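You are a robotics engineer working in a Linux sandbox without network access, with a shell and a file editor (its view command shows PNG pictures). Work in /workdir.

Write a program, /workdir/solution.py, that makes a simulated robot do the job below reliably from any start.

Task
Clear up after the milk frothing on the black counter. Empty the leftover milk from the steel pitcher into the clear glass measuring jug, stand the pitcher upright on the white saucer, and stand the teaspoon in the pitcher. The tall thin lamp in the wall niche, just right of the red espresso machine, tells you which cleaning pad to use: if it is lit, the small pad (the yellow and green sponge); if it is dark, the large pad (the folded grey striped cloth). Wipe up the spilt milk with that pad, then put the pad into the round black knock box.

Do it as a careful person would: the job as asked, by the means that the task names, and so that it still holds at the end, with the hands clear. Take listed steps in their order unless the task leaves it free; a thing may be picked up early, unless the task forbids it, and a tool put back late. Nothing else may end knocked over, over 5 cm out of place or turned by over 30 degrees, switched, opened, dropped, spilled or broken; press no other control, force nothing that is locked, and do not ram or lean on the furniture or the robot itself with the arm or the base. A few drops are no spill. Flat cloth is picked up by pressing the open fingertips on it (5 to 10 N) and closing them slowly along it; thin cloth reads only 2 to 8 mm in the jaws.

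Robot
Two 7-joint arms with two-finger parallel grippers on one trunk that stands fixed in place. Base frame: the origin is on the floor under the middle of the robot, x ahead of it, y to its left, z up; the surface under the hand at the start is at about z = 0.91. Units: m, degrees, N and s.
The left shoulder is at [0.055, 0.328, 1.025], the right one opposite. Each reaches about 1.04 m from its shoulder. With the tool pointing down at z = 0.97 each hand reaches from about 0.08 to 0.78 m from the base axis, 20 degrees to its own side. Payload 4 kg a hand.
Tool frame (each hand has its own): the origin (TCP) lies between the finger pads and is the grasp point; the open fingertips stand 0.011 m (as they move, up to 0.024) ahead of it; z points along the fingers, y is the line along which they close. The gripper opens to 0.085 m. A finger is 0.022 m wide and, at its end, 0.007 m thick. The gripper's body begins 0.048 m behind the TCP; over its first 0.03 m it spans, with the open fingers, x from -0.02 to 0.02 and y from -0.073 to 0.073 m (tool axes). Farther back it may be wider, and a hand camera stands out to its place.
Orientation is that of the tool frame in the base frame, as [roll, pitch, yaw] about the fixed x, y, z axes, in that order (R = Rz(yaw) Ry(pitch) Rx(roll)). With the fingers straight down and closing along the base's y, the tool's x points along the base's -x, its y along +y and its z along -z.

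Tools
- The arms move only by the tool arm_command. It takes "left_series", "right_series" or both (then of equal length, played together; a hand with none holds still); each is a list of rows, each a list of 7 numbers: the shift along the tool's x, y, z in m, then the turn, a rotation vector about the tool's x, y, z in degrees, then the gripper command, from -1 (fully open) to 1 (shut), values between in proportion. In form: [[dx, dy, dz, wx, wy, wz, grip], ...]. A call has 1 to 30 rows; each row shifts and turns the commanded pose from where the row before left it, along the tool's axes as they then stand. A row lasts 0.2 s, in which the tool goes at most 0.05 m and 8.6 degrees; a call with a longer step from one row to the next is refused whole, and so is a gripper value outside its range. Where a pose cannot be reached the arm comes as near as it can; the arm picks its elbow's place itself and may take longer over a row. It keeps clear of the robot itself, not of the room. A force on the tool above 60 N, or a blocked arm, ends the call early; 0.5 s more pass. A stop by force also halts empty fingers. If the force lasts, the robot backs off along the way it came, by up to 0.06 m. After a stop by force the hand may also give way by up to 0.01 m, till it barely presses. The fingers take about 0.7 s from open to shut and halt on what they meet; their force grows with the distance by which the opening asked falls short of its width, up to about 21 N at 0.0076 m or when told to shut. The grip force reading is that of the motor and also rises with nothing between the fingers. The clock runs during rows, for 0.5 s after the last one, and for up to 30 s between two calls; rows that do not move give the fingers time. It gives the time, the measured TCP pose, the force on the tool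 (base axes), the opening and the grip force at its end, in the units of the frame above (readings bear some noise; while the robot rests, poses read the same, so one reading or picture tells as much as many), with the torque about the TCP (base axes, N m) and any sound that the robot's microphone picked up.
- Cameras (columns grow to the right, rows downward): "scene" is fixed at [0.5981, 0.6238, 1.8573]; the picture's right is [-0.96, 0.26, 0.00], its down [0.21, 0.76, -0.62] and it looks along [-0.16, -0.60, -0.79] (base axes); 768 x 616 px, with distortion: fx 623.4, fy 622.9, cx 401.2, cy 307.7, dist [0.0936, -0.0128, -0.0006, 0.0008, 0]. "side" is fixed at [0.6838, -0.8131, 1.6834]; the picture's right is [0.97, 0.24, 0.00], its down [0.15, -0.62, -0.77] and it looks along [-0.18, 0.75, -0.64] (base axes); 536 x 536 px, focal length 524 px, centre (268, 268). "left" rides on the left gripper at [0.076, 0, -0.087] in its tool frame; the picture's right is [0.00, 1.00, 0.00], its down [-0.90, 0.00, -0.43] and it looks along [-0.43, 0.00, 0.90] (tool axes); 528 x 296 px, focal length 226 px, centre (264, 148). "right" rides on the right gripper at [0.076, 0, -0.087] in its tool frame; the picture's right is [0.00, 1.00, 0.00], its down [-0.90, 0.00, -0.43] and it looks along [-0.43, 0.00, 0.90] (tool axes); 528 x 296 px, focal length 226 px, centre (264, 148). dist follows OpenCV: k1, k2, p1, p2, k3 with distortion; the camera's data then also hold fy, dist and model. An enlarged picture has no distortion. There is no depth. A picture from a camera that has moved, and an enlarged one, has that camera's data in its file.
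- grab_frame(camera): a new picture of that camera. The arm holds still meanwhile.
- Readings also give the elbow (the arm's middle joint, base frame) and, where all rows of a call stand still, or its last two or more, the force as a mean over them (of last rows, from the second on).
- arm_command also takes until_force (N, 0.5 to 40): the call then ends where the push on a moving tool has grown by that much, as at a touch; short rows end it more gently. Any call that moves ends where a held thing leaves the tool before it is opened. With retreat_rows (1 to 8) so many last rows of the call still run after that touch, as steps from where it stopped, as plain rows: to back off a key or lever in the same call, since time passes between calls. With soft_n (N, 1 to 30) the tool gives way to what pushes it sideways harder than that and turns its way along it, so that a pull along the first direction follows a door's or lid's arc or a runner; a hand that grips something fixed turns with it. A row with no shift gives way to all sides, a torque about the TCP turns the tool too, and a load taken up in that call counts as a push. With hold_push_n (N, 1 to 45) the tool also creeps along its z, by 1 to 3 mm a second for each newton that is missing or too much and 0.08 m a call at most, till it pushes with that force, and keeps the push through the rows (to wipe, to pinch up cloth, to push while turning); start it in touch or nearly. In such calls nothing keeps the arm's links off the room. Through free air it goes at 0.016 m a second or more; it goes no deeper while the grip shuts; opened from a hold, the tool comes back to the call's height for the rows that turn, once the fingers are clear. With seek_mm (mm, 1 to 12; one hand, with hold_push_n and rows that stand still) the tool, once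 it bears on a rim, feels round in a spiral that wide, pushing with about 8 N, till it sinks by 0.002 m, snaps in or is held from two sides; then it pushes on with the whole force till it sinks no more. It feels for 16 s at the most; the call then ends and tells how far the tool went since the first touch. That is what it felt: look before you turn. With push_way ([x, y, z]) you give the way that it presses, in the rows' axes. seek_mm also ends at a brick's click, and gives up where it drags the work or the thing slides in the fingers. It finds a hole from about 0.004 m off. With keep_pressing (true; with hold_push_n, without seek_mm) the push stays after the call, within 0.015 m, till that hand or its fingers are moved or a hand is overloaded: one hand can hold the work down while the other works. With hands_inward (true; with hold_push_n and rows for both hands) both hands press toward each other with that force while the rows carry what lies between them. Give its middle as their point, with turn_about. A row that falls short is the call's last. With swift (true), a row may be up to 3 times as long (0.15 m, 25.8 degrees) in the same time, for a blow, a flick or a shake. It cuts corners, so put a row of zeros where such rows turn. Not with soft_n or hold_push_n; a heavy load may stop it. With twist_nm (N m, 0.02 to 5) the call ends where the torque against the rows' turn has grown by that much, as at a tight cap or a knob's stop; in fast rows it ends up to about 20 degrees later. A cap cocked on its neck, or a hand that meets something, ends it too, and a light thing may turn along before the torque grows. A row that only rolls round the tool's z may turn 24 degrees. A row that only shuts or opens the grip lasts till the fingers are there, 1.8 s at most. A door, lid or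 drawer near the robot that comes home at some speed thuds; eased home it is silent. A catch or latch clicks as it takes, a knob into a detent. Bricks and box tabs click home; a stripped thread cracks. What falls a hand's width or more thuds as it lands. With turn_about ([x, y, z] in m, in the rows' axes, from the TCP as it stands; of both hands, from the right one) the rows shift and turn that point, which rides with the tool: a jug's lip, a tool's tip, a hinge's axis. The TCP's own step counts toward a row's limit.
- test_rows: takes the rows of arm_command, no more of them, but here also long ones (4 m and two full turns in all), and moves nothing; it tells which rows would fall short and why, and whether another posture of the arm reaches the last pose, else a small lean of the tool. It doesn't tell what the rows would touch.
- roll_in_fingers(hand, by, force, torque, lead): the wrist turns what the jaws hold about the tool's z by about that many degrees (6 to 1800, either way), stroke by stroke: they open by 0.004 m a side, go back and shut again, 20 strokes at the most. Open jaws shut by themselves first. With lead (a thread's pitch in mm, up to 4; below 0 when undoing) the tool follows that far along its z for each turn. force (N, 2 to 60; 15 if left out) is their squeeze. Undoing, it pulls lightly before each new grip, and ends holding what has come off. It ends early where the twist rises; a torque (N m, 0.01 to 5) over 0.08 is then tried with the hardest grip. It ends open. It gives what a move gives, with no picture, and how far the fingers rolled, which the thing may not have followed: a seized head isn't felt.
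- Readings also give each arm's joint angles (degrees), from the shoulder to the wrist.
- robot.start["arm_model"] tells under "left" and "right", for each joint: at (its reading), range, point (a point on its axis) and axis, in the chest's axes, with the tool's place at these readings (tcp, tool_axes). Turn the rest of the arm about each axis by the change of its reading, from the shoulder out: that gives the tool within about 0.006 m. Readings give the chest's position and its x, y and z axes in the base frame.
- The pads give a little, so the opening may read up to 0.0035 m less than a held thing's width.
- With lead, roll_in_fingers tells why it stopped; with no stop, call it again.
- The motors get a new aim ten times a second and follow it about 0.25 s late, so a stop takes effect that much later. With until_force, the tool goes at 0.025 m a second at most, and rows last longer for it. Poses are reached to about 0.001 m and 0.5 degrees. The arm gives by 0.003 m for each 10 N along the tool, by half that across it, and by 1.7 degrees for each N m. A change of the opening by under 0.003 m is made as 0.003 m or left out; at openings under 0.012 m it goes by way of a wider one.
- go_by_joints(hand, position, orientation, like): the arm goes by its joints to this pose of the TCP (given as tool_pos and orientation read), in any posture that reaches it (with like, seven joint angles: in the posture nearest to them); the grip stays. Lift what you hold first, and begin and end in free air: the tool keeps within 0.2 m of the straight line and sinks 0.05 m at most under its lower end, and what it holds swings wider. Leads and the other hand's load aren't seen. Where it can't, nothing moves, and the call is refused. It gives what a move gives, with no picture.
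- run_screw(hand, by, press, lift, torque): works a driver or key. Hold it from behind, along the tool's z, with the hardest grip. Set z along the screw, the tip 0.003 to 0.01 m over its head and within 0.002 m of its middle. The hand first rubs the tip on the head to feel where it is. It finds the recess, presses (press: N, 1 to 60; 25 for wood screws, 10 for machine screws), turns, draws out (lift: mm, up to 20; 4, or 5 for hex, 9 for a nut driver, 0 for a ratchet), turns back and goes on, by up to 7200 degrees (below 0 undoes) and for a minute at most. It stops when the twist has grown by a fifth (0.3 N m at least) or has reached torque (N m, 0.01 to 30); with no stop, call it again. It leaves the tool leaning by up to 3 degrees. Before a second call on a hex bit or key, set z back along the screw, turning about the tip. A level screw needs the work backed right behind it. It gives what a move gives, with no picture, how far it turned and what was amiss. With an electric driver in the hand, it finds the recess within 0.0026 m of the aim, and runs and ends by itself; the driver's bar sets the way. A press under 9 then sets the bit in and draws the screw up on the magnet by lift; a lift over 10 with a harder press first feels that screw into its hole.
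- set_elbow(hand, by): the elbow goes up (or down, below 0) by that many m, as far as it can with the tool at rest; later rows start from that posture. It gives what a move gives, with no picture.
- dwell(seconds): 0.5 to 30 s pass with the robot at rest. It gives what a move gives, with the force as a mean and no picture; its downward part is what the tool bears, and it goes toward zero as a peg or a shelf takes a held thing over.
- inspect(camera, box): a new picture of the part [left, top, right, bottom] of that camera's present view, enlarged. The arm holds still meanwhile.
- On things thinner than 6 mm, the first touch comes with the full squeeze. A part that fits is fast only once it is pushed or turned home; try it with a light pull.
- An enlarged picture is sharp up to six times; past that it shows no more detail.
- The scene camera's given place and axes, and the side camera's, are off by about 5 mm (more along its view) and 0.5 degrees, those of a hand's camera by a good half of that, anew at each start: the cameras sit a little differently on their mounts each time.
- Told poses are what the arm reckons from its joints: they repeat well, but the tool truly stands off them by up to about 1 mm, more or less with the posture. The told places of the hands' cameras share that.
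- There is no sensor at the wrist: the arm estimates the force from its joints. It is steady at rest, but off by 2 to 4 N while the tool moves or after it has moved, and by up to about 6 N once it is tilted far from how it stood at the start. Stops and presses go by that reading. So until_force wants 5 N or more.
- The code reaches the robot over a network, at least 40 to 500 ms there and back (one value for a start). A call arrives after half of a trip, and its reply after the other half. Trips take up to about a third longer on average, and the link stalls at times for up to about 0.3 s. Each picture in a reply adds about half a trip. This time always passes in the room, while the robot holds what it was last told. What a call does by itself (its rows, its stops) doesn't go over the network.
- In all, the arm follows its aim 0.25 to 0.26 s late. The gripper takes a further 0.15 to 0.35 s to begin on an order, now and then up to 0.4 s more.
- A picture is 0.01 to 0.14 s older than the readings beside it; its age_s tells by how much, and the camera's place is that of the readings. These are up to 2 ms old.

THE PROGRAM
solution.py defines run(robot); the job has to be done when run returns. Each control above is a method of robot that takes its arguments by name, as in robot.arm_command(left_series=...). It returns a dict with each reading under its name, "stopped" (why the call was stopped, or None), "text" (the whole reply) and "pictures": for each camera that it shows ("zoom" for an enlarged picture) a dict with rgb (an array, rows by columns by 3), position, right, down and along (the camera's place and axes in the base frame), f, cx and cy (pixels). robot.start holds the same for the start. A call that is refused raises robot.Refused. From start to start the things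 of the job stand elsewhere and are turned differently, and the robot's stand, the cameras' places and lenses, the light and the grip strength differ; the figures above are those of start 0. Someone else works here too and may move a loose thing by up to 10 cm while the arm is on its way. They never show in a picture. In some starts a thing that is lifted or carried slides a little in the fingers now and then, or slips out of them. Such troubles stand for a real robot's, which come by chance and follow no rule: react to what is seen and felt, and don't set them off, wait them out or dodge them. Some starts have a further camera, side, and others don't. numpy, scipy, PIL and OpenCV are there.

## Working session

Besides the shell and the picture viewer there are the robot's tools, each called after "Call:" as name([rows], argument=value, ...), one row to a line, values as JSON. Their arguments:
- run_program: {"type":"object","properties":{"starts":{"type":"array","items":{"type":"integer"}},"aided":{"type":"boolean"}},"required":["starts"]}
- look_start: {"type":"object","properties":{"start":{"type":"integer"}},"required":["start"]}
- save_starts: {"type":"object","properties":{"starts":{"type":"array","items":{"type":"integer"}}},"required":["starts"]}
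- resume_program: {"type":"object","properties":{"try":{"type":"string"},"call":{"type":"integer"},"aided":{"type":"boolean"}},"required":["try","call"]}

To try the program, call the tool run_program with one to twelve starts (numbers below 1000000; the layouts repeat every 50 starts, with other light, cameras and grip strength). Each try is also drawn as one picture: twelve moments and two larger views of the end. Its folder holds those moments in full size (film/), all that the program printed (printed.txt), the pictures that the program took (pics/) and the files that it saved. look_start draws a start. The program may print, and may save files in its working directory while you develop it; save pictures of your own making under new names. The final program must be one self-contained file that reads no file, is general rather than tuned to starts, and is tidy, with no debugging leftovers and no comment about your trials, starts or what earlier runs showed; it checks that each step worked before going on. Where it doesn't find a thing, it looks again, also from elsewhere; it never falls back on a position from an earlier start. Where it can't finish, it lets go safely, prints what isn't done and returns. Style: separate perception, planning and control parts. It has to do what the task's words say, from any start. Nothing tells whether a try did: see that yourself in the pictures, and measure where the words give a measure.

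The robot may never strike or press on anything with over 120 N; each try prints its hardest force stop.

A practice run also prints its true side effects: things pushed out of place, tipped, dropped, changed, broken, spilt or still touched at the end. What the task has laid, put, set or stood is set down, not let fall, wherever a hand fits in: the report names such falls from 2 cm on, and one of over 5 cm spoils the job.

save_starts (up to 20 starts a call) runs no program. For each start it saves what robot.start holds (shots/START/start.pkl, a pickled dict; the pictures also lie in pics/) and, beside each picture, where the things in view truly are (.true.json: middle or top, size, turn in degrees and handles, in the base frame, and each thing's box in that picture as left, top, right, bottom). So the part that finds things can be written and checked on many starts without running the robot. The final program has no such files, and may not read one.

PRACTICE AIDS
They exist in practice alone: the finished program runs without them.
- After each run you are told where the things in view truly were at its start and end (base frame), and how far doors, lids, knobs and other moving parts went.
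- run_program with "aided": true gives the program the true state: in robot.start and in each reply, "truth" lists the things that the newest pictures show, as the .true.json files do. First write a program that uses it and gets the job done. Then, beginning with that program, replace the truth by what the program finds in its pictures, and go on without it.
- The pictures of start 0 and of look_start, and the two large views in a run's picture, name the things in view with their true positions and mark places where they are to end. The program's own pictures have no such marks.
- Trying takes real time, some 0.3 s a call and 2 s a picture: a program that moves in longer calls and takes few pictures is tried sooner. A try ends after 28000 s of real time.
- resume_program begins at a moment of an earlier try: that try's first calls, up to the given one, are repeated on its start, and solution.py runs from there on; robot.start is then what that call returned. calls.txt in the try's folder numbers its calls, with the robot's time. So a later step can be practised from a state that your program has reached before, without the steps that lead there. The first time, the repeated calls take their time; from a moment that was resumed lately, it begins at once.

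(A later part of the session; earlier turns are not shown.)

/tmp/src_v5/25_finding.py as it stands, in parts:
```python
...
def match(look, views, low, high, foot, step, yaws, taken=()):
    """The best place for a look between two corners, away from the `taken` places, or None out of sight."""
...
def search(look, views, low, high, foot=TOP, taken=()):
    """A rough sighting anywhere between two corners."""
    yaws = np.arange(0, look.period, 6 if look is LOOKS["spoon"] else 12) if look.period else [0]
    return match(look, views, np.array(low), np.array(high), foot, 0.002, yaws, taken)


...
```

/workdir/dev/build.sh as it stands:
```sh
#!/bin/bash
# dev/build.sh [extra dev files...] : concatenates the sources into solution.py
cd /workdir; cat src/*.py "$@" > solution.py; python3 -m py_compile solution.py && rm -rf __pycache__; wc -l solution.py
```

```bash
cd /workdir && python3 - <<'EOF'
import glob,re
for f in sorted(glob.glob('runs/0[2-4]*/log.txt')):
    last=None; o=[]
    for l in open(f):
        m=re.search(r' o ([\d.]+) ([\d.]+)',l)
        if l.startswith('#') and m: last=(float(m[1]),float(m[2]))
        m=re.match(r"  HOLD pitcher centre in own axes \[(.*?)\].*'tilt': (\d+)",l)
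        if m and last[0]<.02: o.append('%.1f/%.0f(%s t%s)'%(1000*last[0],last[1],','.join(x.rstrip('.') for x in m[1].split()[:2]),m[2]))
    if o and f>'runs/026': print(f[5:-8].replace('start',''),' '.join(o[:2]+o[-2:-1]))
EOF
```

```text
026_10 5.6/44(-15,7 t0) 5.6/43(-15,7 t1) 5.2/43(-17,2 t3)
026_14 5.6/23(-16,5 t0) 5.6/22(-16,5 t0) 5.6/22(-16,4 t0)
026_17 7.5/30(-17,7 t0) 5.7/29(-17,7 t0) 5.7/29(-17,8 t0)
026_19 5.7/24(-16,-5 t0) 5.7/24(-16,-5 t0) 5.7/24(-15,-6 t0)
026_22 8.1/27(-17,7 t0) 7.2/26(-16,6 t5) 7.2/28(-16,6 t4)
026_23 5.4/29(-15,-6 t0) 5.4/28(-14,-6 t0) 5.4/28(-15,-6 t0)
026_24 7.6/23(-16,-7 t0) 5.5/22(-15,-6 t0) 5.5/22(-15,-6 t0)
026_31 5.5/38(-16,-11 t0) 5.5/39(-16,-9 t0) 5.5/38(-15,-11 t0)
026_4 5.6/26(-16,2 t0) 5.6/25(-16,3 t0) 5.6/25(-16,1 t0)
026_5 5.6/22(-15,5 t0) 5.6/22(-15,6 t0) 5.6/21(-15,3 t3)
026_7 8.4/37(-16,-9 t0) 5.6/29(-15,-8 t1) 5.6/29(-16,-7 t1)
026_8 5.5/26(-15,5 t0) 5.5/26(-16,5 t0) 5.3/25(-16,-2 t2)
027_15 8.1/24(-17,-7 t0) 5.6/20(-16,-6 t1) 5.6/19(-16,-6 t0)
027_16 7.6/32(-16,-6 t0) 6.8/32(-16,-5 t3) 6.8/33(-16,-6 t3)
027_18 5.5/41(-15,7 t0) 5.5/40(-14,7 t0) 5.5/40(-15,7 t0)
027_20 5.5/25(-15,-5 t0) 5.5/24(-15,-6 t0) 5.5/24(-15,-6 t0)
027_25 5.8/31(-15,-4 t0) 5.8/31(-15,-4 t0) 5.8/31(-14,-4 t0)
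027_26 5.6/35(-15,-5 t0) 5.6/35(-16,-5 t0) 5.6/35(-14,-4 t0)
027_27 5.6/39(-15,-5 t0) 5.6/39(-15,-5 t0) 5.6/39(-15,-4 t0)
027_28 5.8/28(-15,5 t0) 5.8/27(-15,5 t0) 5.8/27(-15,6 t1)
027_29 5.6/32(-16,7 t0) 5.6/32(-16,6 t0) 5.6/32(-17,5 t0)
027_30 5.6/23(-15,6 t0) 5.6/22(-15,5 t0) 5.6/22(-16,4 t1)
027_33 8.4/31(-16,9 t0) 7.6/32(-17,8 t6) 5.7/30(-16,6 t4)
027_34 5.6/30(-15,4 t0) 5.6/29(-15,5 t0) 5.6/28(-15,4 t0)
028_151 5.6/26(-15,9 t0) 6.0/27(-15,8 t0) 5.6/26(-15,9 t0)
028_252 5.6/36(-15,-7 t0) 5.6/36(-15,-7 t0) 5.6/36(-15,-8 t0)
028_353 5.7/32(-16,3 t0) 5.7/32(-15,2 t0) 5.7/32(-17,3 t0)
028_456 5.4/39(-14,5 t0) 5.4/39(-15,5 t0) 5.4/39(-14,2 t0)
028_559 5.6/26(-13,-4 t0) 5.6/26(-14,-3 t0) 5.6/26(-14,-3 t0)
028_663 5.5/39(-17,4 t0) 5.5/39(-16,4 t0) 5.5/38(-17,2 t1)
028_82 5.6/41(-15,7 t0) 5.6/41(-15,7 t0) 5.6/40(-14,6 t0)
028_85 8.0/36(-15,7 t0) 7.6/36(-15,6 t5) 5.6/34(-16,7 t4)
028_86 7.1/31(-17,6 t0) 5.7/30(-16,7 t0) 5.7/30(-17,6 t0)
028_87 5.6/28(-15,-5 t0) 5.6/27(-15,-5 t0) 5.6/27(-15,-5 t0)
028_88 5.6/34(-15,-5 t0) 5.6/34(-16,-5 t1) 5.6/34(-15,-5 t0)
028_89 7.7/39(-17,-10 t0) 6.0/34(-17,-10 t1) 5.5/34(-17,-10 t0)
029_55 5.7/20(-15,3 t0) 5.7/20(-15,3 t0) 5.7/19(-15,2 t1)
029_57 10.4/28(-16,-10 t0) 8.8/23(-17,-8 t10) 5.6/28(-14,-5 t1)
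030_107 8.9/27(-17,-10 t0) 5.6/19(-16,-10 t1) 5.6/18(-17,-9 t0)
030_69 5.7/19(-16,-5 t0) 5.7/19(-16,-5 t0) 5.7/19(-15,-4 t0)
030_70 5.7/20(-14,-5 t0) 5.7/19(-15,-5 t0) 5.7/20(-14,-7 t0)
030_71 5.6/42(-14,6 t0) 5.6/42(-15,6 t0) 5.6/42(-14,6 t0)
030_72 5.7/20(-14,5 t0) 5.7/20(-14,5 t0) 5.7/19(-15,3 t0)
030_80 5.6/35(-15,5 t0) 5.6/35(-16,7 t0) 5.3/34(-16,3 t3)
031_62 5.4/28(-20,-1 t0) 5.4/29(-20,-1 t0) 5.4/28(-20,-2 t1)
031_75 5.6/22(-14,-5 t0) 5.6/21(-14,-5 t0) 5.6/22(-14,-2 t0)
031_78 5.6/27(-15,3 t0) 5.6/27(-15,2 t2) 5.6/26(-16,3 t2)
040_22 8.1/27(-16,8 t0) 7.5/27(-17,8 t5) 7.5/27(-16,7 t4)
040_30411 5.6/36(-16,3 t0) 5.6/35(-16,3 t0) 5.2/36(-17,2 t2)
040_45 5.8/30(-15,7 t0) 5.8/30(-16,7 t1) 5.8/30(-15,7 t0)
040_73132 5.5/28(-15,6 t0) 5.5/27(-15,6 t0) 5.5/27(-15,4 t0)
```

```bash
cd /workdir && cp /tmp/solution_041.py solution.py && cp solution.py /tmp/restored.py && dev/build.sh && cmp solution.py /tmp/solution_041.py && echo same && wc -l solution.py && ls src dev && grep -n "PINCHES" -A14 solution.py | head -80
```

```text
1910 solution.py
same
1910 solution.py
dev:
build.sh
debug.py
draw.py
dry.py
dry2.sh
dry3.sh
e1.py
e2.py
e3.py
e4.py
e5.py
e6.py
e7.py
e8.py
ed.py
exp.sh
exp_head.py
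exp_lib.py
fake.py
falls.py
final_check.py
inject.py
kin.py
lib0.py
m.png
m1.png
m2.png
m3.png
mach.py
mach2.py
mach3.py
mont.py
moved.py
noside.py
nudge.py
per.py
rect.py
replay.py
resume.py
seq.py
spoon_check.py
spoon_check2.py
stands.json
sum.py
u.py
why.py
why70.py

src:
00_head.py
10_geometry.py
20_views.py
25_finding.py
30_tracking.py
40_kinematics.py
45_planner.py
50_ways.py
60_control.py
70_job.py
1053:PINCHES = {
1054-    "pitcher": Pinch(0.026, 0.0, (0.003, 0.012)),
1055-    "pitcher's neck": Pinch(FULL_OPENING, 0.0, (0.05, 0.078)),
1056-    "spoon": Pinch(0.03, 0.0, (0.002, 0.014)),
1057-    "sponge": Pinch(FULL_OPENING, 0.03, (0.012, 0.05)),
1058-    "cloth": Pinch(FULL_OPENING, 0.0, (0.0015, 0.03)),
1059-}
1060-
1061-
1062-def ring(radius, height, thickness):
1063-    return np.c_[arc(radius), np.tile((height, thickness), (49, 1))]
1064-
1065-
1066-# Balls round each thing that is carried, in its own axes.
1067-BALLS = {
--
1131:        return [(turn("z", end) @ low_grip(-0.014, 0.004, descent, PINCHES[name].squeeze, ahead), 0.02 * (descent - 35) + 0.2 * (not ahead))
1132-                for end, descent, ahead in itertools.product((0, 180), (35, 45, 55, 65), (True, False))]
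1133-    return [(tool_pose((0, 0, 0.02), heading, 90), 0.0) for heading in (90, -90)]
1134-
1135-
1136-def makeshift_grips(name):
1137-    """Grips from above, which serve only to shunt a thing to a handier place."""
1138-    if name == "pitcher":                       # by the neck, clear of spout and handle
1139-        return [(tool_pose((0, 0, 0.087), end + skew, descent, ahead), 0.005 * (abs(skew) + abs(descent - 75)))
1140-                for end, skew, descent, ahead in itertools.product((0, 180), (0, -35, 35), (55, 70, 90), (True, False))]
1141-    x, height = (-0.033, 0.0) if name == "spoon" else (-0.01, 0.004)
1142:    return [(low_grip(x + 0.02 * (descent > 90), height, descent, PINCHES[name].squeeze, ahead), 0.01 * abs(descent - 85))
1143-            for descent, ahead in itertools.product((45, 60, 75, 90, 105, 120, 135), (True, False))]
1144-
1145-
1146-def overhead(pose):
1147-    """A pose of the open hand, raised till that passes over all the things."""
1148-    return shift(z=max(CRUISE - headroom(pose, hand_shape(FULL_OPENING)), 0.01)) @ pose
1149-
1150-
1151-def way_in(name, pose):
1152-    """Straight down from over the things to just short of a grip, and in to it."""
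1153-    rise, back = (0.0, 0.085) if name == "pitcher" else (0.06, 0.04)
1154-    short = shift(z=rise) @ pose @ shift(z=-back)
1155-    return [overhead(short), short, pose]
1156-
--
1282:ONTO_SAUCER = Errand("saucer", onto_saucer, PINCHES["pitcher"].spread, "touch")
1283-INTO_PITCHER = Errand("pitcher", into_pitcher, 0.025, "into")
1284-WIPE = {"sponge": Errand("spill", wiping, 0.03, "touch"), "cloth": Errand("spill", mopping, 0.01, "touch")}
1285-INTO_BOX = {"sponge": Errand("knock box", sponge_into_box, 0.07, "into"), "cloth": Errand("knock box", cloth_into_box, 0.03, "into")}
1286-
1287-
1288-def fetching(name, choice):
1289:    return Errand(name, functools.partial(taking, name, choice), PINCHES[name].spread, "touch")
1290-
1291-
1292-def laden(load, opening):
1293-    """A hand and what it holds, as balls in the tool's axes."""
1294-    return np.vstack([hand_shape(opening), load.balls]) if load else hand_shape(opening)
1295-
1296-
1297-class Foresight:
1298-    """Plans errands among the things as they were last seen."""
1299-
1300-    def __init__(self, scene, arms):
1301-        self.scene, self.arms = scene, arms
1302-        self.daring = 0.0                       # how much of the margins round things is given up
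1303-
--
1660:        arm, (_, lifted) = self.seize(fetching(name, grips(name)), sequel, PINCHES[name])
1661-        arm.trail = []
1662-        arm.move([lifted], GENTLE)
1663-        self.check_hold(arm)
1664-        return arm
1665-
1666-    def shunt(self, name, sequel):
1667-        """Moves a thing along the counter to where it can be picked up."""
1668:        pinch = PINCHES["pitcher's neck" if name == "pitcher" else name]
1669-        arm, (_, *carry, away, over) = self.seize(self.foresight.shunt(name, sequel, pinch), [], pinch)
1670-        arm.trail = []
1671-        arm.move(carry, GENTLE)
1672-        self.put_down(arm, (carry[-1], carry[-1], away, over))
1673-
```

```bash
cd /workdir && cat src/70_job.py
```

```text
class Worker:
    """Both arms and the cameras: takes things, brings them somewhere and puts them down."""

    def __init__(self, robot):
        self.link = Link(robot)
        self.left, self.right = self.arms = [Arm(self.link, side) for side in SIDES]
        self.eyes = Eyes(self.link, self.arms)
        self.scene = Scene(self.eyes)
        self.foresight = Foresight(self.scene, self.arms)

    def holder(self, name):
        return next((arm for arm in self.arms if arm.load and arm.load.name == name), None)

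    def others(self, arm):
        return [other for other in self.arms if other is not arm]

    def go(self, arm, options):
        """Takes an arm through free air to the best of some poses; tells whether there was a way."""
        if np.dot(separation(arm.pose, options[0].path[0]), (1, 0.002)) < 0.02:
            return True
        plan = self.foresight.planner(arm, arm.load).plan(arm.joints, options)
        if plan:
            arm.lead_in(plan)
        return plan is not None

    def stand_by(self, arm):
        """Takes an arm out of the way; where it is hemmed in, the hand first goes up or draws in a little."""
        for _ in range(3):
            if self.go(arm, watching(arm.side)):
                return
            inward = unit(heading_of(arm.kinematics.shoulder - arm.pose[:3, 3]))
            ways = [shift(z=0.06) @ arm.pose, shift(*0.06 * inward, 0.02) @ arm.pose]
            planner = self.foresight.planner(arm, arm.load)
            arm.move([next((pose for pose in ways if planner.can_follow(arm.joints, [pose])), ways[0])], GENTLE)
        raise Trouble(f"the {arm.side} arm has no free way back")

    def look_for(self, look, points, idle):
        """What a look finds; where that is nothing, an idle arm's camera helps, over one point after another."""
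        found, used = look(), []
        for point in points:
            arm = nearest(idle, point)
            if not found and self.go(arm, self.foresight.viewpoints(arm, np.array(point), used)):
                used.append(arm.pose)
                found = look()
                self.stand_by(arm)
        return found

    def locate(self, name, idle):
        """Sights a thing, near where it was or else anywhere."""
        known = self.scene.things.get(name)
        found = known and self.look_for(lambda: self.scene.sight(name, known), [known.place] * 2, idle)
        found = found or self.look_for(lambda: self.scene.sight(name), LOOKOUTS, idle)
        if not found:
            raise Trouble(f"the {name} is not to be seen")
        return found

    def approach(self, errand, choose):
        """Leads a hand to the start of an errand, and on after the target if that has been moved.

        `choose` gives the arm and its plan. Gives the arm and the path, fitted to a last look at the target.
        """
        for _ in range(4):
            before, chosen = self.scene.things[errand.target], choose()
            if chosen is None:
                raise NoWay(f"no arm has a way to the {errand.target}")
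            arm, plan = chosen
            self.stand_by(*self.others(arm))
            arm.lead_in(plan)
            path = self.refit(arm, errand, plan.option.path, before)
            if path:
                return arm, path
        raise Trouble(f"the hand does not get to the {errand.target}")

    def refit(self, arm, errand, path, before):
        """A path for the target as it stood `before`, fitted to a new look; None where things have moved too much."""
        after = self.locate(errand.target, self.others(arm))
        path = [after.pose @ np.linalg.inv(before.pose) @ pose for pose in path]
        fits = after.agrees_with(before, LOOKS[errand.target])
        return path if fits and self.foresight.planner(arm, arm.load, errand).can_follow(arm.joints, path) else None

    def bring(self, arm, errand):
        """Carries the load to the start of an errand; gives the path from there on."""
        def choose():
            plan = next(self.foresight.plans(arm, arm.joints, arm.load, errand), None)
            return plan and (arm, plan)

        path = self.approach(errand, choose)[1]
        self.check_hold(arm)
        return path

    def take(self, name, sequel):
        """Takes a thing such that the errands of `sequel` can be done, if need be from a handier place; gives the arm."""
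        arm = self.holder(name)
        if arm:
            return arm
        for needed in [name] + [errand.target for errand in sequel if errand.target in LOOKS]:
            if needed not in self.scene.things or not self.scene.things[needed].score:
                self.locate(needed, self.arms)
        try:
            return self.pick_up(name, sequel)
        except NoWay:
            self.shunt(name, sequel)
            return self.pick_up(name, sequel)

    def pick_up(self, name, sequel):
        arm, (_, lifted) = self.seize(fetching(name, grips(name)), sequel, PINCHES[name])
        arm.trail = []
        arm.move([lifted], GENTLE)
        self.check_hold(arm)
        return arm

    def shunt(self, name, sequel):
        """Moves a thing along the counter to where it can be picked up."""
        pinch = PINCHES["pitcher's neck" if name == "pitcher" else name]
        arm, (_, *carry, away, over) = self.seize(self.foresight.shunt(name, sequel, pinch), [], pinch)
        arm.trail = []
        arm.move(carry, GENTLE)
        self.put_down(arm, (carry[-1], carry[-1], away, over))

    def seize(self, errand, sequel, pinch):
        """Closes a hand on the target of an errand; gives the arm and the path from the grip on."""
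        name = errand.target
        arm, path = self.approach(errand, lambda: self.foresight.grasp(errand, sequel))
        arm.trail = path[:3]
        arm.set_opening(pinch.spread)
        arm.lower(path[:2])
        path = self.refit(arm, errand, path[1:], self.scene.things[name])
        if path is None:
            raise Trouble(f"the way to the {name} has changed")
        short, pose, *rest = path
        arm.trail[1:] = short, pose
        arm.move([short], GENTLE)
        self.close_on(arm, name, pose, pinch.squeeze)
        arm.load = Load(name, np.linalg.inv(self.scene.things[name].pose) @ arm.pose, pinch)
        self.scene.remove(name)
        self.check_hold(arm)
        return arm, [pose, *rest]

    @staticmethod
    def close_on(arm, name, pose, squeeze):
        if name == "spoon":
            arm.move([shift(z=0.007) @ pose], GENTLE)
            if not arm.feel(shift(z=-0.012) @ pose):
                raise Trouble("the fingers did not meet the counter")
            arm.move([shift(z=0.002) @ arm.pose], CREEP)
            arm.set_opening(squeeze, rows=3)
        elif name == "cloth":
            arm.move([shift(z=0.012) @ pose], GENTLE)
            if not arm.feel(shift(z=-0.02) @ pose):
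                raise Trouble("the fingers did not meet the cloth")
            arm.set_opening(squeeze, rows=15, hold_push_n=7)
        else:
            arm.move([pose], GENTLE)
            arm.set_opening(squeeze, rows=3)

    @staticmethod
    def check_hold(arm):
        if not arm.holds():
            raise Trouble(f"the {arm.load.name} is not in the fingers")

    def check_place(self, name):
        if name and self.scene.has_moved(name):
            raise Trouble(f"the {name} has been moved")

    def release(self, arm, opening, way_out):
        """Opens the fingers, draws them off and takes the arm out of the way."""
        arm.set_opening(opening, rows=3)
        arm.load, arm.trail = None, [*reversed(way_out), arm.pose]
        arm.back_out()
        self.stand_by(arm)
        arm.set_opening(FULL_OPENING)

    def put_down(self, arm, path, onto=None):
        """Lowers the load till it stands, on the counter or `onto` a thing, and lets go."""
        above, near, *way_out = path
        name, arm.trail = arm.load.name, [above, near]
        arm.lower([above, shift(z=0.008) @ near])
        if not arm.feel(shift(z=-0.03) @ near, pace=(0.003, 2)):
            raise Trouble(f"the {name} did not come to stand")
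        self.check_hold(arm)
        self.check_place(onto)
        self.scene.expect(name, arm.load_pose)
        self.release(arm, arm.load.pinch.spread, [arm.pose @ np.linalg.inv(near) @ pose for pose in way_out])

    def put_aside(self, arm):
        """Sets the load down on a free part of the counter."""
        plan = next(self.foresight.plans(arm, arm.joints, arm.load, self.foresight.aside(arm)), None)
        if plan is None:
            raise NoWay(f"there is no free place for the {arm.load.name}")
        arm.lead_in(plan)
        self.put_down(arm, plan.option.path)

    def stow(self, name, errand):
        """Lowers a thing into the target of an errand and lets go of it there, unless that is done."""
        if name in self.scene.stowed:
            return
        arm = self.take(name, [errand])
        above, inside, away = self.bring(arm, errand)
        arm.trail = [above, inside]
        arm.move([above, between(above, inside, [0.15])[0]], GENTLE)
        if arm.feel(inside) and arm.holds() and separation(arm.pose, inside)[0] > 0.015:
            arm.feel(inside)
        if arm.holds():
            self.check_place(errand.target)
            if separation(arm.pose, inside)[0] > 0.015:
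                raise Trouble(f"the {name} does not go into the {errand.target}")
        self.scene.stowed.add(name)
        self.release(arm, errand.opening, [arm.pose @ np.linalg.inv(inside) @ away])

    def recover(self, keep_load):
        """Gets the hands clear after a step has gone wrong, and looks where everything is."""
        for arm in self.arms:
            if arm.load and not arm.holds():
                self.scene.expect(arm.load.name, arm.load_pose)
                arm.set_opening(arm.load.pinch.spread)
                arm.load = None
            arm.back_out()
            if arm.load and not (keep_load and arm.load.pinch is PINCHES[arm.load.name]):
                self.put_aside(arm)
            if not arm.load:
                self.stand_by(arm)
                arm.set_opening(FULL_OPENING)
        if self.scene.machine is not None:
            self.scene.survey(self.eyes.views())


# ---------------------------------------------------------------- the job

class Job:
    """The steps in their order. Each ends with a check, and can be taken up again after it has gone wrong."""

    def __init__(self, robot):
        self.worker = Worker(robot)
        self.eyes, self.scene = self.worker.eyes, self.worker.scene
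        self.pad = None

    def look_round(self):
        """Reads the lamp, sets the cameras right and finds the things."""
        worker, lit, views = self.worker, None, list(self.eyes.first)
        for attempt in range(3):
            if (lit is None or self.scene.machine is None) and worker.go(worker.left, facing_lamp(attempt)):
                views.append(self.eyes.view("left"))
                lit = read_lamp(self.eyes.close_up(views[-1], LAMP_NICHE, 0.22))
                self.scene.note_machine(views[-1])
        if lit is None or self.scene.machine is None:
            raise Trouble("the lamp beside the espresso machine is not to be seen")
        self.pad = "sponge" if lit else "cloth"
        for arm in worker.arms:
            worker.stand_by(arm)
        overview = self.eyes.views()
        self.eyes.mounts = calibrate(views + overview)
        self.scene.note_machine(views[-1])
        self.scene.survey(overview)
        self.scene.find_spill()

    def empty_pitcher(self):
        worker = self.worker
        arm = worker.take("pitcher", [POUR, ONTO_SAUCER])
        arm.trail = worker.bring(arm, POUR)[:len(POUR_TILTS)]
        arm.move(arm.trail[:4], GENTLE)
        worker.check_place("jug")
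        arm.move(arm.trail[4:], (0.01, 2))
        worker.link.call("dwell", seconds=2.0)
        arm.back_out()
        worker.check_hold(arm)
        milky = functools.partial(self.scene.shows_inside, "jug", lightness, 0.012, 0.03, 0.25)
        if not worker.look_for(milky, [self.scene.things["jug"].place] * 2, worker.others(arm)):
            raise Trouble("no milk shows in the jug")

    def stand_pitcher(self):
        worker = self.worker
        arm = worker.take("pitcher", [ONTO_SAUCER])
        worker.put_down(arm, worker.bring(arm, ONTO_SAUCER), "saucer")
        saucer, pitcher = (worker.locate(name, worker.arms) for name in ("saucer", "pitcher"))
        if not pitcher.is_near(saucer):
            raise Trouble("the pitcher does not stand in the middle of the saucer")

    def stand_spoon(self):
        self.worker.stow("spoon", INTO_PITCHER)
        pitcher = self.worker.locate("pitcher", self.worker.arms)
        fallen = self.scene.sight("spoon", replace(pitcher, place=np.r_[pitcher.place[:2], TOP]))
        if fallen:
            self.scene.expect("spoon", fallen.pose)
            raise Trouble("the spoon lies beside the pitcher")
        if not pitcher.is_near(self.scene.things["saucer"]):
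            self.stand_pitcher()

    def wipe_up(self):
        worker = self.worker
        if not len(self.scene.spill) and not worker.look_for(self.scene.find_spill, LOOKOUTS, worker.arms):
            raise Trouble("the spilt milk is not to be seen")
        self.scene.find_spill()
        arm = worker.take(self.pad, [WIPE[self.pad], INTO_BOX[self.pad]])
        self.scene.survey(self.eyes.views())
        plan = next(worker.foresight.plans(arm, arm.joints, arm.load, WIPE[self.pad]), None)
        if plan is None:
            raise NoWay("the pad does not reach the milk")
        arm.lead_in(plan)
        above, down, *strokes, lifted = plan.option.path
        arm.trail = [above, down]
        arm.lower([above, shift(z=0.012) @ down])
        if not arm.feel(shift(z=-0.015) @ down):
            raise Trouble("the pad did not meet the counter")
        sag = shift(z=arm.pose[2, 3] - down[2, 3])
        arm.slide([sag @ pose for pose in strokes], 6)
        arm.trail = [lifted, down]
        arm.back_out()
        worker.check_hold(arm)
        if not worker.look_for(self.scene.is_wiped, [np.r_[self.scene.spill.mean(0), TOP]], worker.others(arm)):
            raise Trouble("milk is left on the counter")

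    def bin_pad(self):
        worker = self.worker
        worker.stow(self.pad, INTO_BOX[self.pad])
        box = worker.locate("knock box", worker.arms)
        binned = functools.partial(self.scene.shows_inside, "knock box", PAD_TINTS[self.pad], 0.095, 0.062, 0.04)
        if not worker.look_for(binned, [box.place + (0, 0, 0.1)] * 2, worker.arms):
            self.scene.expect(self.pad, box.pose)
            raise Trouble(f"the {self.pad} does not show in the knock box")

    def attempt(self, step):
        """Tries a step till it has worked; tells whether it has."""
        troubles = []
        while len(troubles) < ATTEMPTS:
            dead_ends = sum(isinstance(trouble, NoWay) for trouble in troubles)
            self.worker.foresight.daring = DARING[min(dead_ends, len(DARING) - 1)]
            try:
                if troubles:
                    self.worker.recover(keep_load=len(troubles) % 2)
                step()
                return True
            except Trouble as trouble:
                print(f"{step.__name__}: {trouble}")
                troubles.append(trouble)
        return False

    def let_go(self):
        self.worker.recover(keep_load=False)

    def run(self):
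        steps = {"read the lamp": self.look_round,
                 "empty the pitcher into the jug": self.empty_pitcher,
                 "stand the pitcher on the saucer": self.stand_pitcher,
                 "stand the teaspoon in the pitcher": self.stand_spoon,
                 "wipe up the spilt milk": self.wipe_up,
                 "put the pad into the knock box": self.bin_pad}
        for index, step in enumerate(steps.values()):
            if not self.attempt(step):
                self.attempt(self.let_go)
                print("Not done:", "; ".join(list(steps)[index:]))
                return
        print("All done.")


def run(robot):
    Job(robot).run()
```

```bash
cd /workdir && cat src/60_control.py; sed -n 1,110p src/50_ways.py
```

```text
# ---------------------------------------------------------------- control

class Trouble(Exception):
    """A step did not go as planned."""


class NoWay(Trouble):
    """No motion was found for a step."""


class Refusal(Trouble):
    """The robot did not take a call."""


class Link:
    """The robot and its latest readings."""

    def __init__(self, robot):
        self.robot, self.readings = robot, robot.start

    def call(self, control, **arguments):
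        try:
            reply = getattr(self.robot, control)(**arguments)
        except self.robot.Refused as refusal:
            raise Refusal(f"{control} was refused: {refusal}") from None
        if "time" in reply:
            self.readings = reply
        return reply


class Arm:
    """Moves one arm and its gripper."""

    def __init__(self, link, side):
        self.link, self.side = link, side
        self.kinematics = Kinematics(link.robot.start, side)
        self.grip = -1.0
        self.load = None
        self.trail = []                         # the poses by which the hand has gone in among the things

    def reading(self, name):
        return np.array(self.link.readings[f"{self.side}_{name}"])

    @property
    def pose(self):
        pose = shift(*self.reading("tool_pos"))
        pose[:3, :3] = Rotation.from_euler("xyz", self.reading("orientation"), degrees=True).as_matrix()
        return pose

    @property
    def joints(self):
        return np.radians(self.reading("joint angles"))

    @property
    def opening(self):
        return float(self.reading("opening"))

    @property
    def load_pose(self):
        return self.pose @ np.linalg.inv(self.load.grip)

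    def holds(self):
        """Whether the fingers still bear on the load."""
        low, high = self.load.pinch.reads
        return low < self.opening < high and self.reading("grasp_force") > 2.5

    def limbs(self):
        """Chains of balls that cover the arm and its load in a picture."""
        load = [shape_at(self.pose, self.load.balls)] if self.load else []
        return self.kinematics.limbs(self.joints, self.opening) + load

    def send(self, rows, **options):
        """Plays rows, as many calls as they take; gives the reason if they were stopped."""
        calls = -(-len(rows) // MAX_ROWS)
        for part in np.array_split(np.array(rows, float), calls):
            stopped = self.link.call("arm_command", **{f"{self.side}_series": part.tolist()}, **options)["stopped"]
            if stopped:
                return stopped
        return None

    def rows(self, waypoints, pace):
        poses = [self.pose] + subdivided([self.pose] + list(waypoints), *pace, eased=True)
        steps = [np.linalg.inv(a) @ b for a, b in zip(poses, poses[1:])]
        return [[*step[:3, 3], *Rotation.from_matrix(step[:3, :3]).as_rotvec(degrees=True), self.grip] for step in steps]

    def move(self, waypoints, pace=BRISK):
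        """Takes the tool through the waypoints and checks that it has arrived."""
        stopped = self.send(self.rows(waypoints, pace))
        way, angle = separation(self.pose, waypoints[-1])
        if stopped or way > 0.012 or angle > 4:
            raise Trouble(stopped or f"the {self.side} hand fell short")

    def feel(self, goal, force=6.0, pace=CREEP):
        """Goes toward a pose until the hand meets something; tells whether it did."""
        return self.send(self.rows([goal], pace), until_force=force) is not None

    def lower(self, waypoints):
        """Takes the tool down among the things, and gives up at once if it meets one."""
        if self.send(self.rows(waypoints, GENTLE), until_force=10.0):
            raise Trouble(f"something is in the way of the {self.side} hand")

    def slide(self, waypoints, force, pace=GENTLE):
        """Goes along the waypoints while bearing down on the counter."""
        down = self.pose[:3, :3].T @ [0, 0, -1]
        stopped = self.send(self.rows(waypoints, pace), hold_push_n=force, push_way=down.tolist())
        if stopped:
            raise Trouble(stopped)

    def set_opening(self, opening, rows=1, **options):
        """Drives the fingers to an opening, over so many rows."""
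        goal = float(np.clip(1 - 2 * opening / FULL_OPENING, -1, 1))
        if goal != self.grip:
            steps = list(np.linspace(self.grip, goal, rows + 1)[1:]) + [goal, goal]
            self.grip = goal
            self.send([[0, 0, 0, 0, 0, 0, grip] for grip in steps], **options)

    def take_posture(self, joints, splits=4):
        """Goes by the joints, in shorter hops where the robot will not make a long one."""
        pose = self.kinematics.forward(joints)[0]
        angles = Rotation.from_matrix(pose[:3, :3]).as_euler("xyz", degrees=True)
        try:
            reply = self.link.call("go_by_joints", hand=self.side, position=pose[:3, 3].tolist(),
                                   orientation=angles.tolist(), like=np.degrees(joints).tolist())
        except Refusal:
            if not splits:
                raise
            self.take_posture((self.joints + joints) / 2, splits - 1)
            self.take_posture(joints, splits - 1)
            return
        if reply["stopped"] or np.abs(self.joints - joints)[3:].max() > np.radians(25):
            raise Trouble(reply["stopped"] or f"the {self.side} arm took another posture")

    def lead_in(self, plan):
        """Brings the arm to the first pose of a plan."""
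        for joints in plan.route:
            if np.abs(joints - self.joints).max() > 0.02:
                self.take_posture(joints)

    def back_out(self):
        """Returns along the trail."""
        if self.trail:
            here = np.argmin([np.dot(separation(self.pose, pose), (1, 0.002)) for pose in self.trail])
            trail, self.trail = self.trail[max(here - 1, 0)::-1], []
            self.move(trail, GENTLE)


# ---------------------------------------------------------------- planning: the ways to do each step

@dataclass(frozen=True)
class Pinch:
    """The fingers' opening before a grip, the opening asked of them, and the range that they read in it."""
    spread: float
    squeeze: float
    reads: tuple


PINCHES = {
    "pitcher": Pinch(0.026, 0.0, (0.003, 0.012)),
    "pitcher's neck": Pinch(FULL_OPENING, 0.0, (0.05, 0.078)),
    "spoon": Pinch(0.03, 0.0, (0.002, 0.014)),
    "sponge": Pinch(FULL_OPENING, 0.03, (0.012, 0.05)),
    "cloth": Pinch(FULL_OPENING, 0.0, (0.0015, 0.03)),
}


def ring(radius, height, thickness):
    return np.c_[arc(radius), np.tile((height, thickness), (49, 1))]


# Balls round each thing that is carried, in its own axes.
BALLS = {
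    "pitcher": np.array([(0, 0, 0.025, 0.046), (0, 0, 0.07, 0.042), (-0.05, 0, 0.065, 0.03)]),
    "spoon": np.array([(x, 0, 0.007, 0.016) for x in np.linspace(-0.056, 0.056, 5)]),
    "sponge": np.array([(x, y, 0.015, 0.024) for x in (-0.029, 0, 0.029) for y in (-0.014, 0.014)]),
    "cloth": np.array([(0, 0, 0, 0.04), (0, 0, -0.025, 0.04)]),
}

# What a hand that reaches into a thing has to miss, as balls in that thing's axes.
WALLS = {
    "pitcher": np.vstack([ring(0.032, 0.095, 0.002), (-0.047, 0, 0.084, 0.011), (-0.061, 0, 0.076, 0.011), (0, 0, 0.04, 0.045)]),
    "knock box": np.vstack([ring(0.0675, height, 0.003) for height in (0.117, 0.1, 0.083, 0.066)]
                           + [[(x, 0, 0.1, 0.009) for x in np.linspace(-0.06, 0.06, 17)]]),
}


def furniture(machine):
    """Boxes round what is fixed in the room, by their low and high corners."""
    if machine is None:
        return [((0.2, -3, 0), (3, 3, TOP + 0.13))] + furniture(MACHINE_KEEP_OUT)
    x, y = machine
    return [((x - 0.025, y - 0.02, 0), (3, 3, 1.45)),               # the espresso machine
            ((x - 0.06, y - 0.04, 1.29), (3, 3, 1.45)),             # its knobs
            ((x - 0.135, y + 0.125, 0), (3, 3, 1.45)),              # the handles of its filters
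            ((x - 0.02, y - 0.105, 1.105), (x + 0.05, y, 1.29)),    # its steam wand
            ((x + 0.16, -3, 0), (3, 3, 1.005)),                     # the row of tools by the wall
            ((x + 0.065, -3, 1.36), (3, 3, 3)),                     # the screen
            ((x + 0.31, -3, 0), (3, 3, 3))]                         # the wall


def watching(side):
    """Poses out of the way, from which the hand's camera overlooks the counter."""
    sign = 1 if side == "left" else -1
    return [Option([tool_pose((0.40, sign * (0.37 + aside), 1.33), -15 * sign, 45 + steeper)], 5 * abs(aside) + 0.02 * steeper)
            for aside, steeper in itertools.product((0, 0.05, -0.05), (0, 15))]


def facing_lamp(attempt):
    """Poses from which the left hand's camera looks past the espresso machine into the niche."""
    point = np.array([0.45, 0.27, 1.28]) + attempt * np.array([0.03, -0.07, -0.01])
    return [Option([tool_pose(point, 25 + 4 * attempt, descent, False)], descent - 45) for descent in (45, 50)]


def overlooking(point):
    """Poses from which a hand's camera looks down on a point."""
    for heading, descent, span in itertools.product(range(-100, 101, 20), (25, 40, 55, 70), (0.27, 0.42, 0.58)):
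        cost = 0.006 * abs(heading - 30 * np.sign(point[1])) + 0.01 * abs(descent - 55) + span
        yield Option([tool_pose(point, heading, descent) @ shift(z=-span)], cost)


def low_grip(x, height, descent, opening, camera_ahead):
    """A grip that points along a thing's x axis and has the fingertips' lowest corner at (x, 0, height)."""
    return tool_pose((x, 0, height), 0, descent, camera_ahead) @ shift(0.011 if camera_ahead else -0.011, 0, -tip_reach(opening))


def grips(name):
    """The tool's poses in a thing's own axes by which it can be taken, each with its cost."""
    if name == "pitcher":                       # by the handle's strap, which leans a little; it hangs on the inner finger
        strap = shift(-0.068, 0, 0.0695) @ turn("y", 6)
        return [(strap @ tool_pose((0, 0, -0.0002 * descent), side, descent) @ shift(z=0.003), 0.03 * (descent - 10))
                for side, descent in itertools.product((90, -90), (10, 17, 24, 30))]
    if name == "spoon":                         # by the handle, pointing toward the bowl
        return [(low_grip(-0.033, 0.0, descent, 0.0, ahead), 0.02 * abs(descent - 70))
                for descent, ahead in itertools.product((80, 70, 60), (True, False))]
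    if name == "sponge":                        # across its width, behind the middle
        return [(turn("z", end) @ low_grip(-0.014, 0.004, descent, PINCHES[name].squeeze, ahead), 0.02 * (descent - 35) + 0.2 * (not ahead))
                for end, descent, ahead in itertools.product((0, 180), (35, 45, 55, 65), (True, False))]
    return [(tool_pose((0, 0, 0.02), heading, 90), 0.0) for heading in (90, -90)]


def makeshift_grips(name):
    """Grips from above, which serve only to shunt a thing to a handier place."""
    if name == "pitcher":                       # by the neck, clear of spout and handle
        return [(tool_pose((0, 0, 0.087), end + skew, descent, ahead), 0.005 * (abs(skew) + abs(descent - 75)))
                for end, skew, descent, ahead in itertools.product((0, 180), (0, -35, 35), (55, 70, 90), (True, False))]
    x, height = (-0.033, 0.0) if name == "spoon" else (-0.01, 0.004)
    return [(low_grip(x + 0.02 * (descent > 90), height, descent, PINCHES[name].squeeze, ahead), 0.01 * abs(descent - 85))
            for descent, ahead in itertools.product((45, 60, 75, 90, 105, 120, 135), (True, False))]


def overhead(pose):
    """A pose of the open hand, raised till that passes over all the things."""
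    return shift(z=max(CRUISE - headroom(pose, hand_shape(FULL_OPENING)), 0.01)) @ pose


def way_in(name, pose):
    """Straight down from over the things to just short of a grip, and in to it."""
```

```bash
cd /workdir && ls -d tries/* 2>/dev/null | tail -40; ls; cat dev/debug.py; cat dev/inject.py | head -60; cat dev/build.sh; grep -n "ATTEMPTS\|^DARING" src/*.py
```

```text
dev
log.pkl
pics
runs
shots
solution.py
src
start0


# ---- dev only
import time as _time, traceback as _tb, pickle as _pickle
_LOG = open('log.txt', 'w'); _T0 = _time.time(); _N = [0]; _TR = {}; _JOB = []; _DUMP = []
_NAMES = {'pitcher': 'milk pitcher', 'jug': 'measuring jug', 'spoon': 'teaspoon', 'cloth': 'bar cloth'}
def _log(*a): print(*a, file=_LOG, flush=True)
_call = Link.call
def _logged(self, control, **kw):
    _N[0] += 1
    r = _call(self, control, **kw)
    for x in r.get('truth') or []: _TR[x['name']] = x
    if control in ('grab_frame', 'inspect'):
        return r
    h = kw.get('hand') or ('left' if 'left_series' in kw else 'right')
    extra = {k: v for k, v in kw.items() if k in ('until_force', 'hold_push_n')}
    n = len(kw.get(h + '_series', []))
    dq = np.round(np.array(r[h + '_joint angles']) - kw['like']).astype(int).tolist() if 'like' in kw else ''
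    _log('#%d %.0f/%.0f' % (_N[0], r['time'], _time.time() - _T0), control[:3], h[0], n or '', extra or '', r[h + '_tool_pos'], 'F', r[h + '_force'], 'o', r[h + '_opening'], r[h + '_grasp_force'], dq,
         (r['stopped'] or '')[:150], [l for l in r['text'].split('\n') if 'sound' in l or 'heard' in l] or '')
    return r
Link.call = _logged
def _true(name):
    t = _TR.get(_NAMES.get(name, name))
    if t is None: return None
    if 'corners' in t and name in ('sponge', 'cloth'):
        C = np.array(t['corners']); a, b = C[1] - C[0], C[2] - C[1]
        return np.r_[C[:, :2].mean(0), heading_of(a if np.hypot(*a[:2]) > np.hypot(*b[:2]) else b)]
    yaw = t.get('yaw', 0)
    return np.r_[np.array(t['centre'][:2]) + {'pitcher': .0165, 'jug': .0205}.get(name, 0) * unit(yaw), yaw + 90 * (name == 'knock box')]
def _err(name, s):
    t = _true(name); p = LOOKS[name].period or 1e-9
    e = '' if t is None else ' err %.0f %.0f %.0f' % (*(1000 * (s.place[:2] - t[:2])), (s.yaw - t[2] + p / 2) % p - p / 2)
    return '%s %.3f %.3f %.0f s%.2f%s' % (name, *s.place[:2], s.yaw, s.score, e)
_sight = Scene.sight
def _s(self, name, near=None):
    n = _N[0]; r = _sight(self, name, near); _log('  SIGHT #%d-%d' % (n + 1, _N[0]), _err(name, r) if r else name + ' NONE'); return r
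Scene.sight = _s
_survey = Scene.survey
def _sv(self, views):
    old = dict(self.things); _survey(self, views)
    for k, v in self.things.items():
        if old.get(k) is not v: _log('  SURVEY', _err(k, v))
Scene.survey = _sv
_ts = tint_share
def tint_share(*a):
    r = _ts(*a); _log('  SHARE #%d' % _N[0], a[1].__name__, '%.2f' % r); return r
_iw = Scene.is_wiped
def _w(self):
    r = _iw(self); _log('  WIPED #%d' % _N[0], r); return r
Scene.is_wiped = _w
_fm = find_machine
def find_machine(v):
    r = _fm(v); _log('  MACHINE', r); return r
_li = Arm.lead_in
def _l(self, plan):
    p = plan.option.path[min(1, len(plan.option.path) - 1)]
    _log('  PLAN', self.side, 'cost %.2f/%.2f' % (plan.cost, plan.option.cost), 'hd %.0f dsc %.0f cam %.1f' % (heading_of(p[:2, 2]), -np.degrees(np.arcsin(p[2, 2])), p[2, 0]), p[:3, 3].round(3), np.degrees(plan.route[-1]).round().astype(int)); _li(self, plan)
Arm.lead_in = _l
_ch = Worker.check_hold
def _c(self, arm):
    t = _TR.get(_NAMES.get(arm.load.name, arm.load.name))
    if t:
        want = arm.pose @ np.linalg.inv(arm.load.grip)
        _log('  HOLD', arm.load.name, 'centre in own axes', (1000 * placed(np.linalg.inv(want), t['centre'])).round(), {k: v for k, v in t.items() if k not in ('name', 'centre', 'box', 'size', 'handles')} if arm.load.name != 'sponge' else (1000 * placed(np.linalg.inv(want), t['corners'])).round().astype(int).tolist())
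    _ch(arm)
Worker.check_hold = _c
_at = Job.attempt
def _a(self, step):
    _log('STEP', step.__name__, '#%d' % _N[0]); _JOB[:] = [self]; return _at(self, step)
Job.attempt = _a
_ti = Trouble.__init__
def _t(self, *a): _log('TROUBLE', *a); _ti(self, *a)
Trouble.__init__ = _t
_vo = Eyes.view_of
def _v(self, camera, picture):
    v = _vo(self, camera, picture)
    _DUMP.append(dict(n=_N[0], camera=camera, mount=self.mounts[camera], limbs=[l for a in self.arms for l in a.limbs()], picture={k: x for k, x in picture.items() if k != 'rgb'},
                      arms={a.side: (a.pose, a.opening, a.load and (a.load.name, a.load.grip)) for a in self.arms}, truth=dict(_TR),
                      things={k: (s.place, s.yaw) for k, s in _JOB[0].scene.things.items()} if _JOB else {}, spill=_JOB[0].scene.spill if _JOB else None))
    return v
Eyes.view_of = _v
_run = run
def run(robot):
    try: _run(robot)
    finally: _pickle.dump(_DUMP, open('views.pkl', 'wb')); _log('END')


# ---- dev only: made-up faults
_LEFT = dict(_FAULTS)
def _fault(key):
    if _LEFT.get(key, 0) > 0:
        _LEFT[key] -= 1
        raise Trouble('made up: ' + key)
_bring = Worker.bring
def _b(self, arm, errand):
    r = _bring(self, arm, errand); _fault('%s at %s' % (arm.load.name, errand.target)); return r
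Worker.bring = _b
_sp = Job.stand_pitcher
def stand_pitcher(self):
    _sp(self); _fault('stood')
Job.stand_pitcher = stand_pitcher
if _CLOTH:
    def read_lamp(view): return False
_ap = Worker.approach; _SHIFTED = set()
def _app(self, errand, choose):
    if errand.target in _NUDGE and errand.target not in _SHIFTED:
        _SHIFTED.add(errand.target); t = self.scene.things[errand.target]
        self.scene.things[errand.target] = replace(t, place=t.place + (-0.045, 0.04, 0), yaw=t.yaw + 15)
    return _ap(self, errand, choose)
Worker.approach = _app
#!/bin/bash
# dev/build.sh [extra dev files...] : concatenates the sources into solution.py
cd /workdir; cat src/*.py "$@" > solution.py; python3 -m py_compile solution.py && rm -rf __pycache__; wc -l solution.py
src/00_head.py:37:ATTEMPTS = 8                                    # at each step
src/00_head.py:39:DARING = (0.0, 0.006, 0.012)                    # margins given up, by how often no way was found for a step
src/70_job.py:324:        while len(troubles) < ATTEMPTS:
```

```bash
cd /workdir && cat dev/sum.py; cat dev/final_check.py; cat dev/seq.py
```

```text
"""summary of the logs of a try: python3 dev/sum.py 026"""
import sys,glob,re,collections
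S=collections.defaultdict(list)
for f in sorted(glob.glob(f'/workdir/runs/{sys.argv[1]}_start*/log.txt')):
    s=f.split('start')[1].split('/')[0]; o=[]; step=''
    for l in open(f):
        if l.startswith('STEP'): step=l.split()[1]
        if l.startswith('TROUBLE') and 'no arm has a way to the pitcher' not in l: o.append(l[8:70].strip())
        if 'heard' in l: o.append(step+' '+l.split()[0]+l[l.index('heard')+5:].strip()[:25])
        if 'NONE' in l and not (step=='stand_spoon' and 'spoon NONE' in l): o.append(l.strip())
        m=re.match(r'  SIGHT (\S+) (.*?) [-\d.]+ [-\d.]+ [-\d]+ s([\d.]+)(?: err (\S+) (\S+) (\S+))?',l)
        if m:
            S[m[2]].append((float(m[3]),s,m[1]))
            if m[4] and (abs(float(m[4]))>4 or abs(float(m[5]))>4 or abs(float(m[6]))>6): o.append(l.strip()[6:])
        m=re.match(r'  SHARE (\S+) (\S+) (\S+)',l)
        if m: S[m[2]].append((float(m[3]),s,m[1]))
        if 'WIPED' in l and 'False' in l: o.append(l.strip())
    if o: print(s,o)
for k,v in S.items(): print(k,len(v),sorted(v)[:3])
"""python3 dev/final_check.py TRY : crops of the program's own last close-ups; places from /tmp/end.json"""
exec(open('/workdir/dev/per.py').read())
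TRY=sys.argv[1]; S=json.load(open('/workdir/dev/stands.json')); W=150
def crop(v,p,r):
    px,d=v.project(p); h=v.focal[0]*r/d; k=W/2/h
    return cv2.warpAffine(v.rgb[...,::-1].copy(),np.array([[k,0,W/2-px[0]*k],[0,k,W/2-px[1]*k]]),(W,W),flags=cv2.INTER_CUBIC)
MOVED=eval(sys.argv[2]) if len(sys.argv)>2 else {}
cells=[]
for run in sorted(glob.glob(f'runs/{TRY}_start*')):
    s=int(run.split('start')[1]); T={**truth(s%50),**MOVED.get(s,{})}; cl=np.array(S[str(s%50)]); Z=[]; Wd=[]
    for f in sorted(glob.glob(f'{run}/pics/*.png'),key=lambda f:int(f.split('/')[-1].split('_')[0])):
        j=json.load(open(f[:-4]+'.json')); j['rgb']=cv2.imread(f)[...,::-1].copy(); v=View('z',j,np.eye(4),[np.array([[0,0,-5,.01],[0,0,-5.01,.01]])]); v.file=f
        (Z if 'zoom' in f else Wd).append(v)
    def aimed(p): return [v for v in Z if np.linalg.norm((v.project(p)[0]-v.size/2)/v.size)<.14]
    steep=lambda v,p:(v.pose[2,3]-p[2])/np.linalg.norm(v.pose[:3,3]-p)
    def best(p,r,n):
        A=aimed(p)[-n:]
        return crop(max(A,key=lambda v:steep(v,p)),p,r) if A else np.zeros((W,W,3),np.uint8)
    last=[v for v in Wd if 'scene' in v.file][-1]
    row=[crop(Z[0],LAMP_NICHE,.22),crop(last,np.r_[T['jug'][:2],TOP+.04],.1),best(np.r_[T['saucer'][:2],TOP+.09],.09,3),crop([v for v in Wd if "right" in v.file][-1],np.r_[cl+(.02,-.362),TOP],.07),best(np.r_[T['knock box'][:2],TOP+.1],.09,3)]
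    cv2.putText(row[0],str(s),(3,20),0,.6,(255,255,0),2); cells+=row
cv2.imwrite('dev/m.png',mont(cells,10))
exec(open('/workdir/dev/per.py').read())
def seq(run,a,b,kind='zoom',w=250):
    calls=[l.split() for l in open(f'runs/{run}/calls.txt')]
    pc=[c for c in calls if c[3] in('grab_frame','inspect')]
    files=[f for f in sorted(glob.glob(f'runs/{run}/pics/*.png'),key=lambda f:int(f.split('/')[-1].split('_')[0])) if '/000_' not in f]
    assert len(pc)==len(files),(len(pc),len(files))
    out=[]
    for c,f in zip(pc,files):
        if a<=int(c[0])<=b and kind in f:
            im=cv2.imread(f); h,ww=im.shape[:2]; s=min(h,ww); im=im[(h-s)//2:(h+s)//2,(ww-s)//2:(ww+s)//2]; im=cv2.resize(im,(w,w),interpolation=cv2.INTER_AREA)
            cv2.putText(im,'%s #%s'%(run[9:],c[0]),(3,14),0,.45,(0,255,255)); out.append(im)
    return out
if __name__=='__main__':
    rows=[]
    for run,a,b in (('033_start21358',125,157),('033_start30411',111,147),('033_start48216',92,120),('033_start92605',90,118)):
        r=seq(run,a,b,w=200)[:8]
        while len(r)<8: r.append(np.zeros((200,200,3),np.uint8))
        rows+=r
    cv2.imwrite('dev/m.png',mont(rows,8))
```

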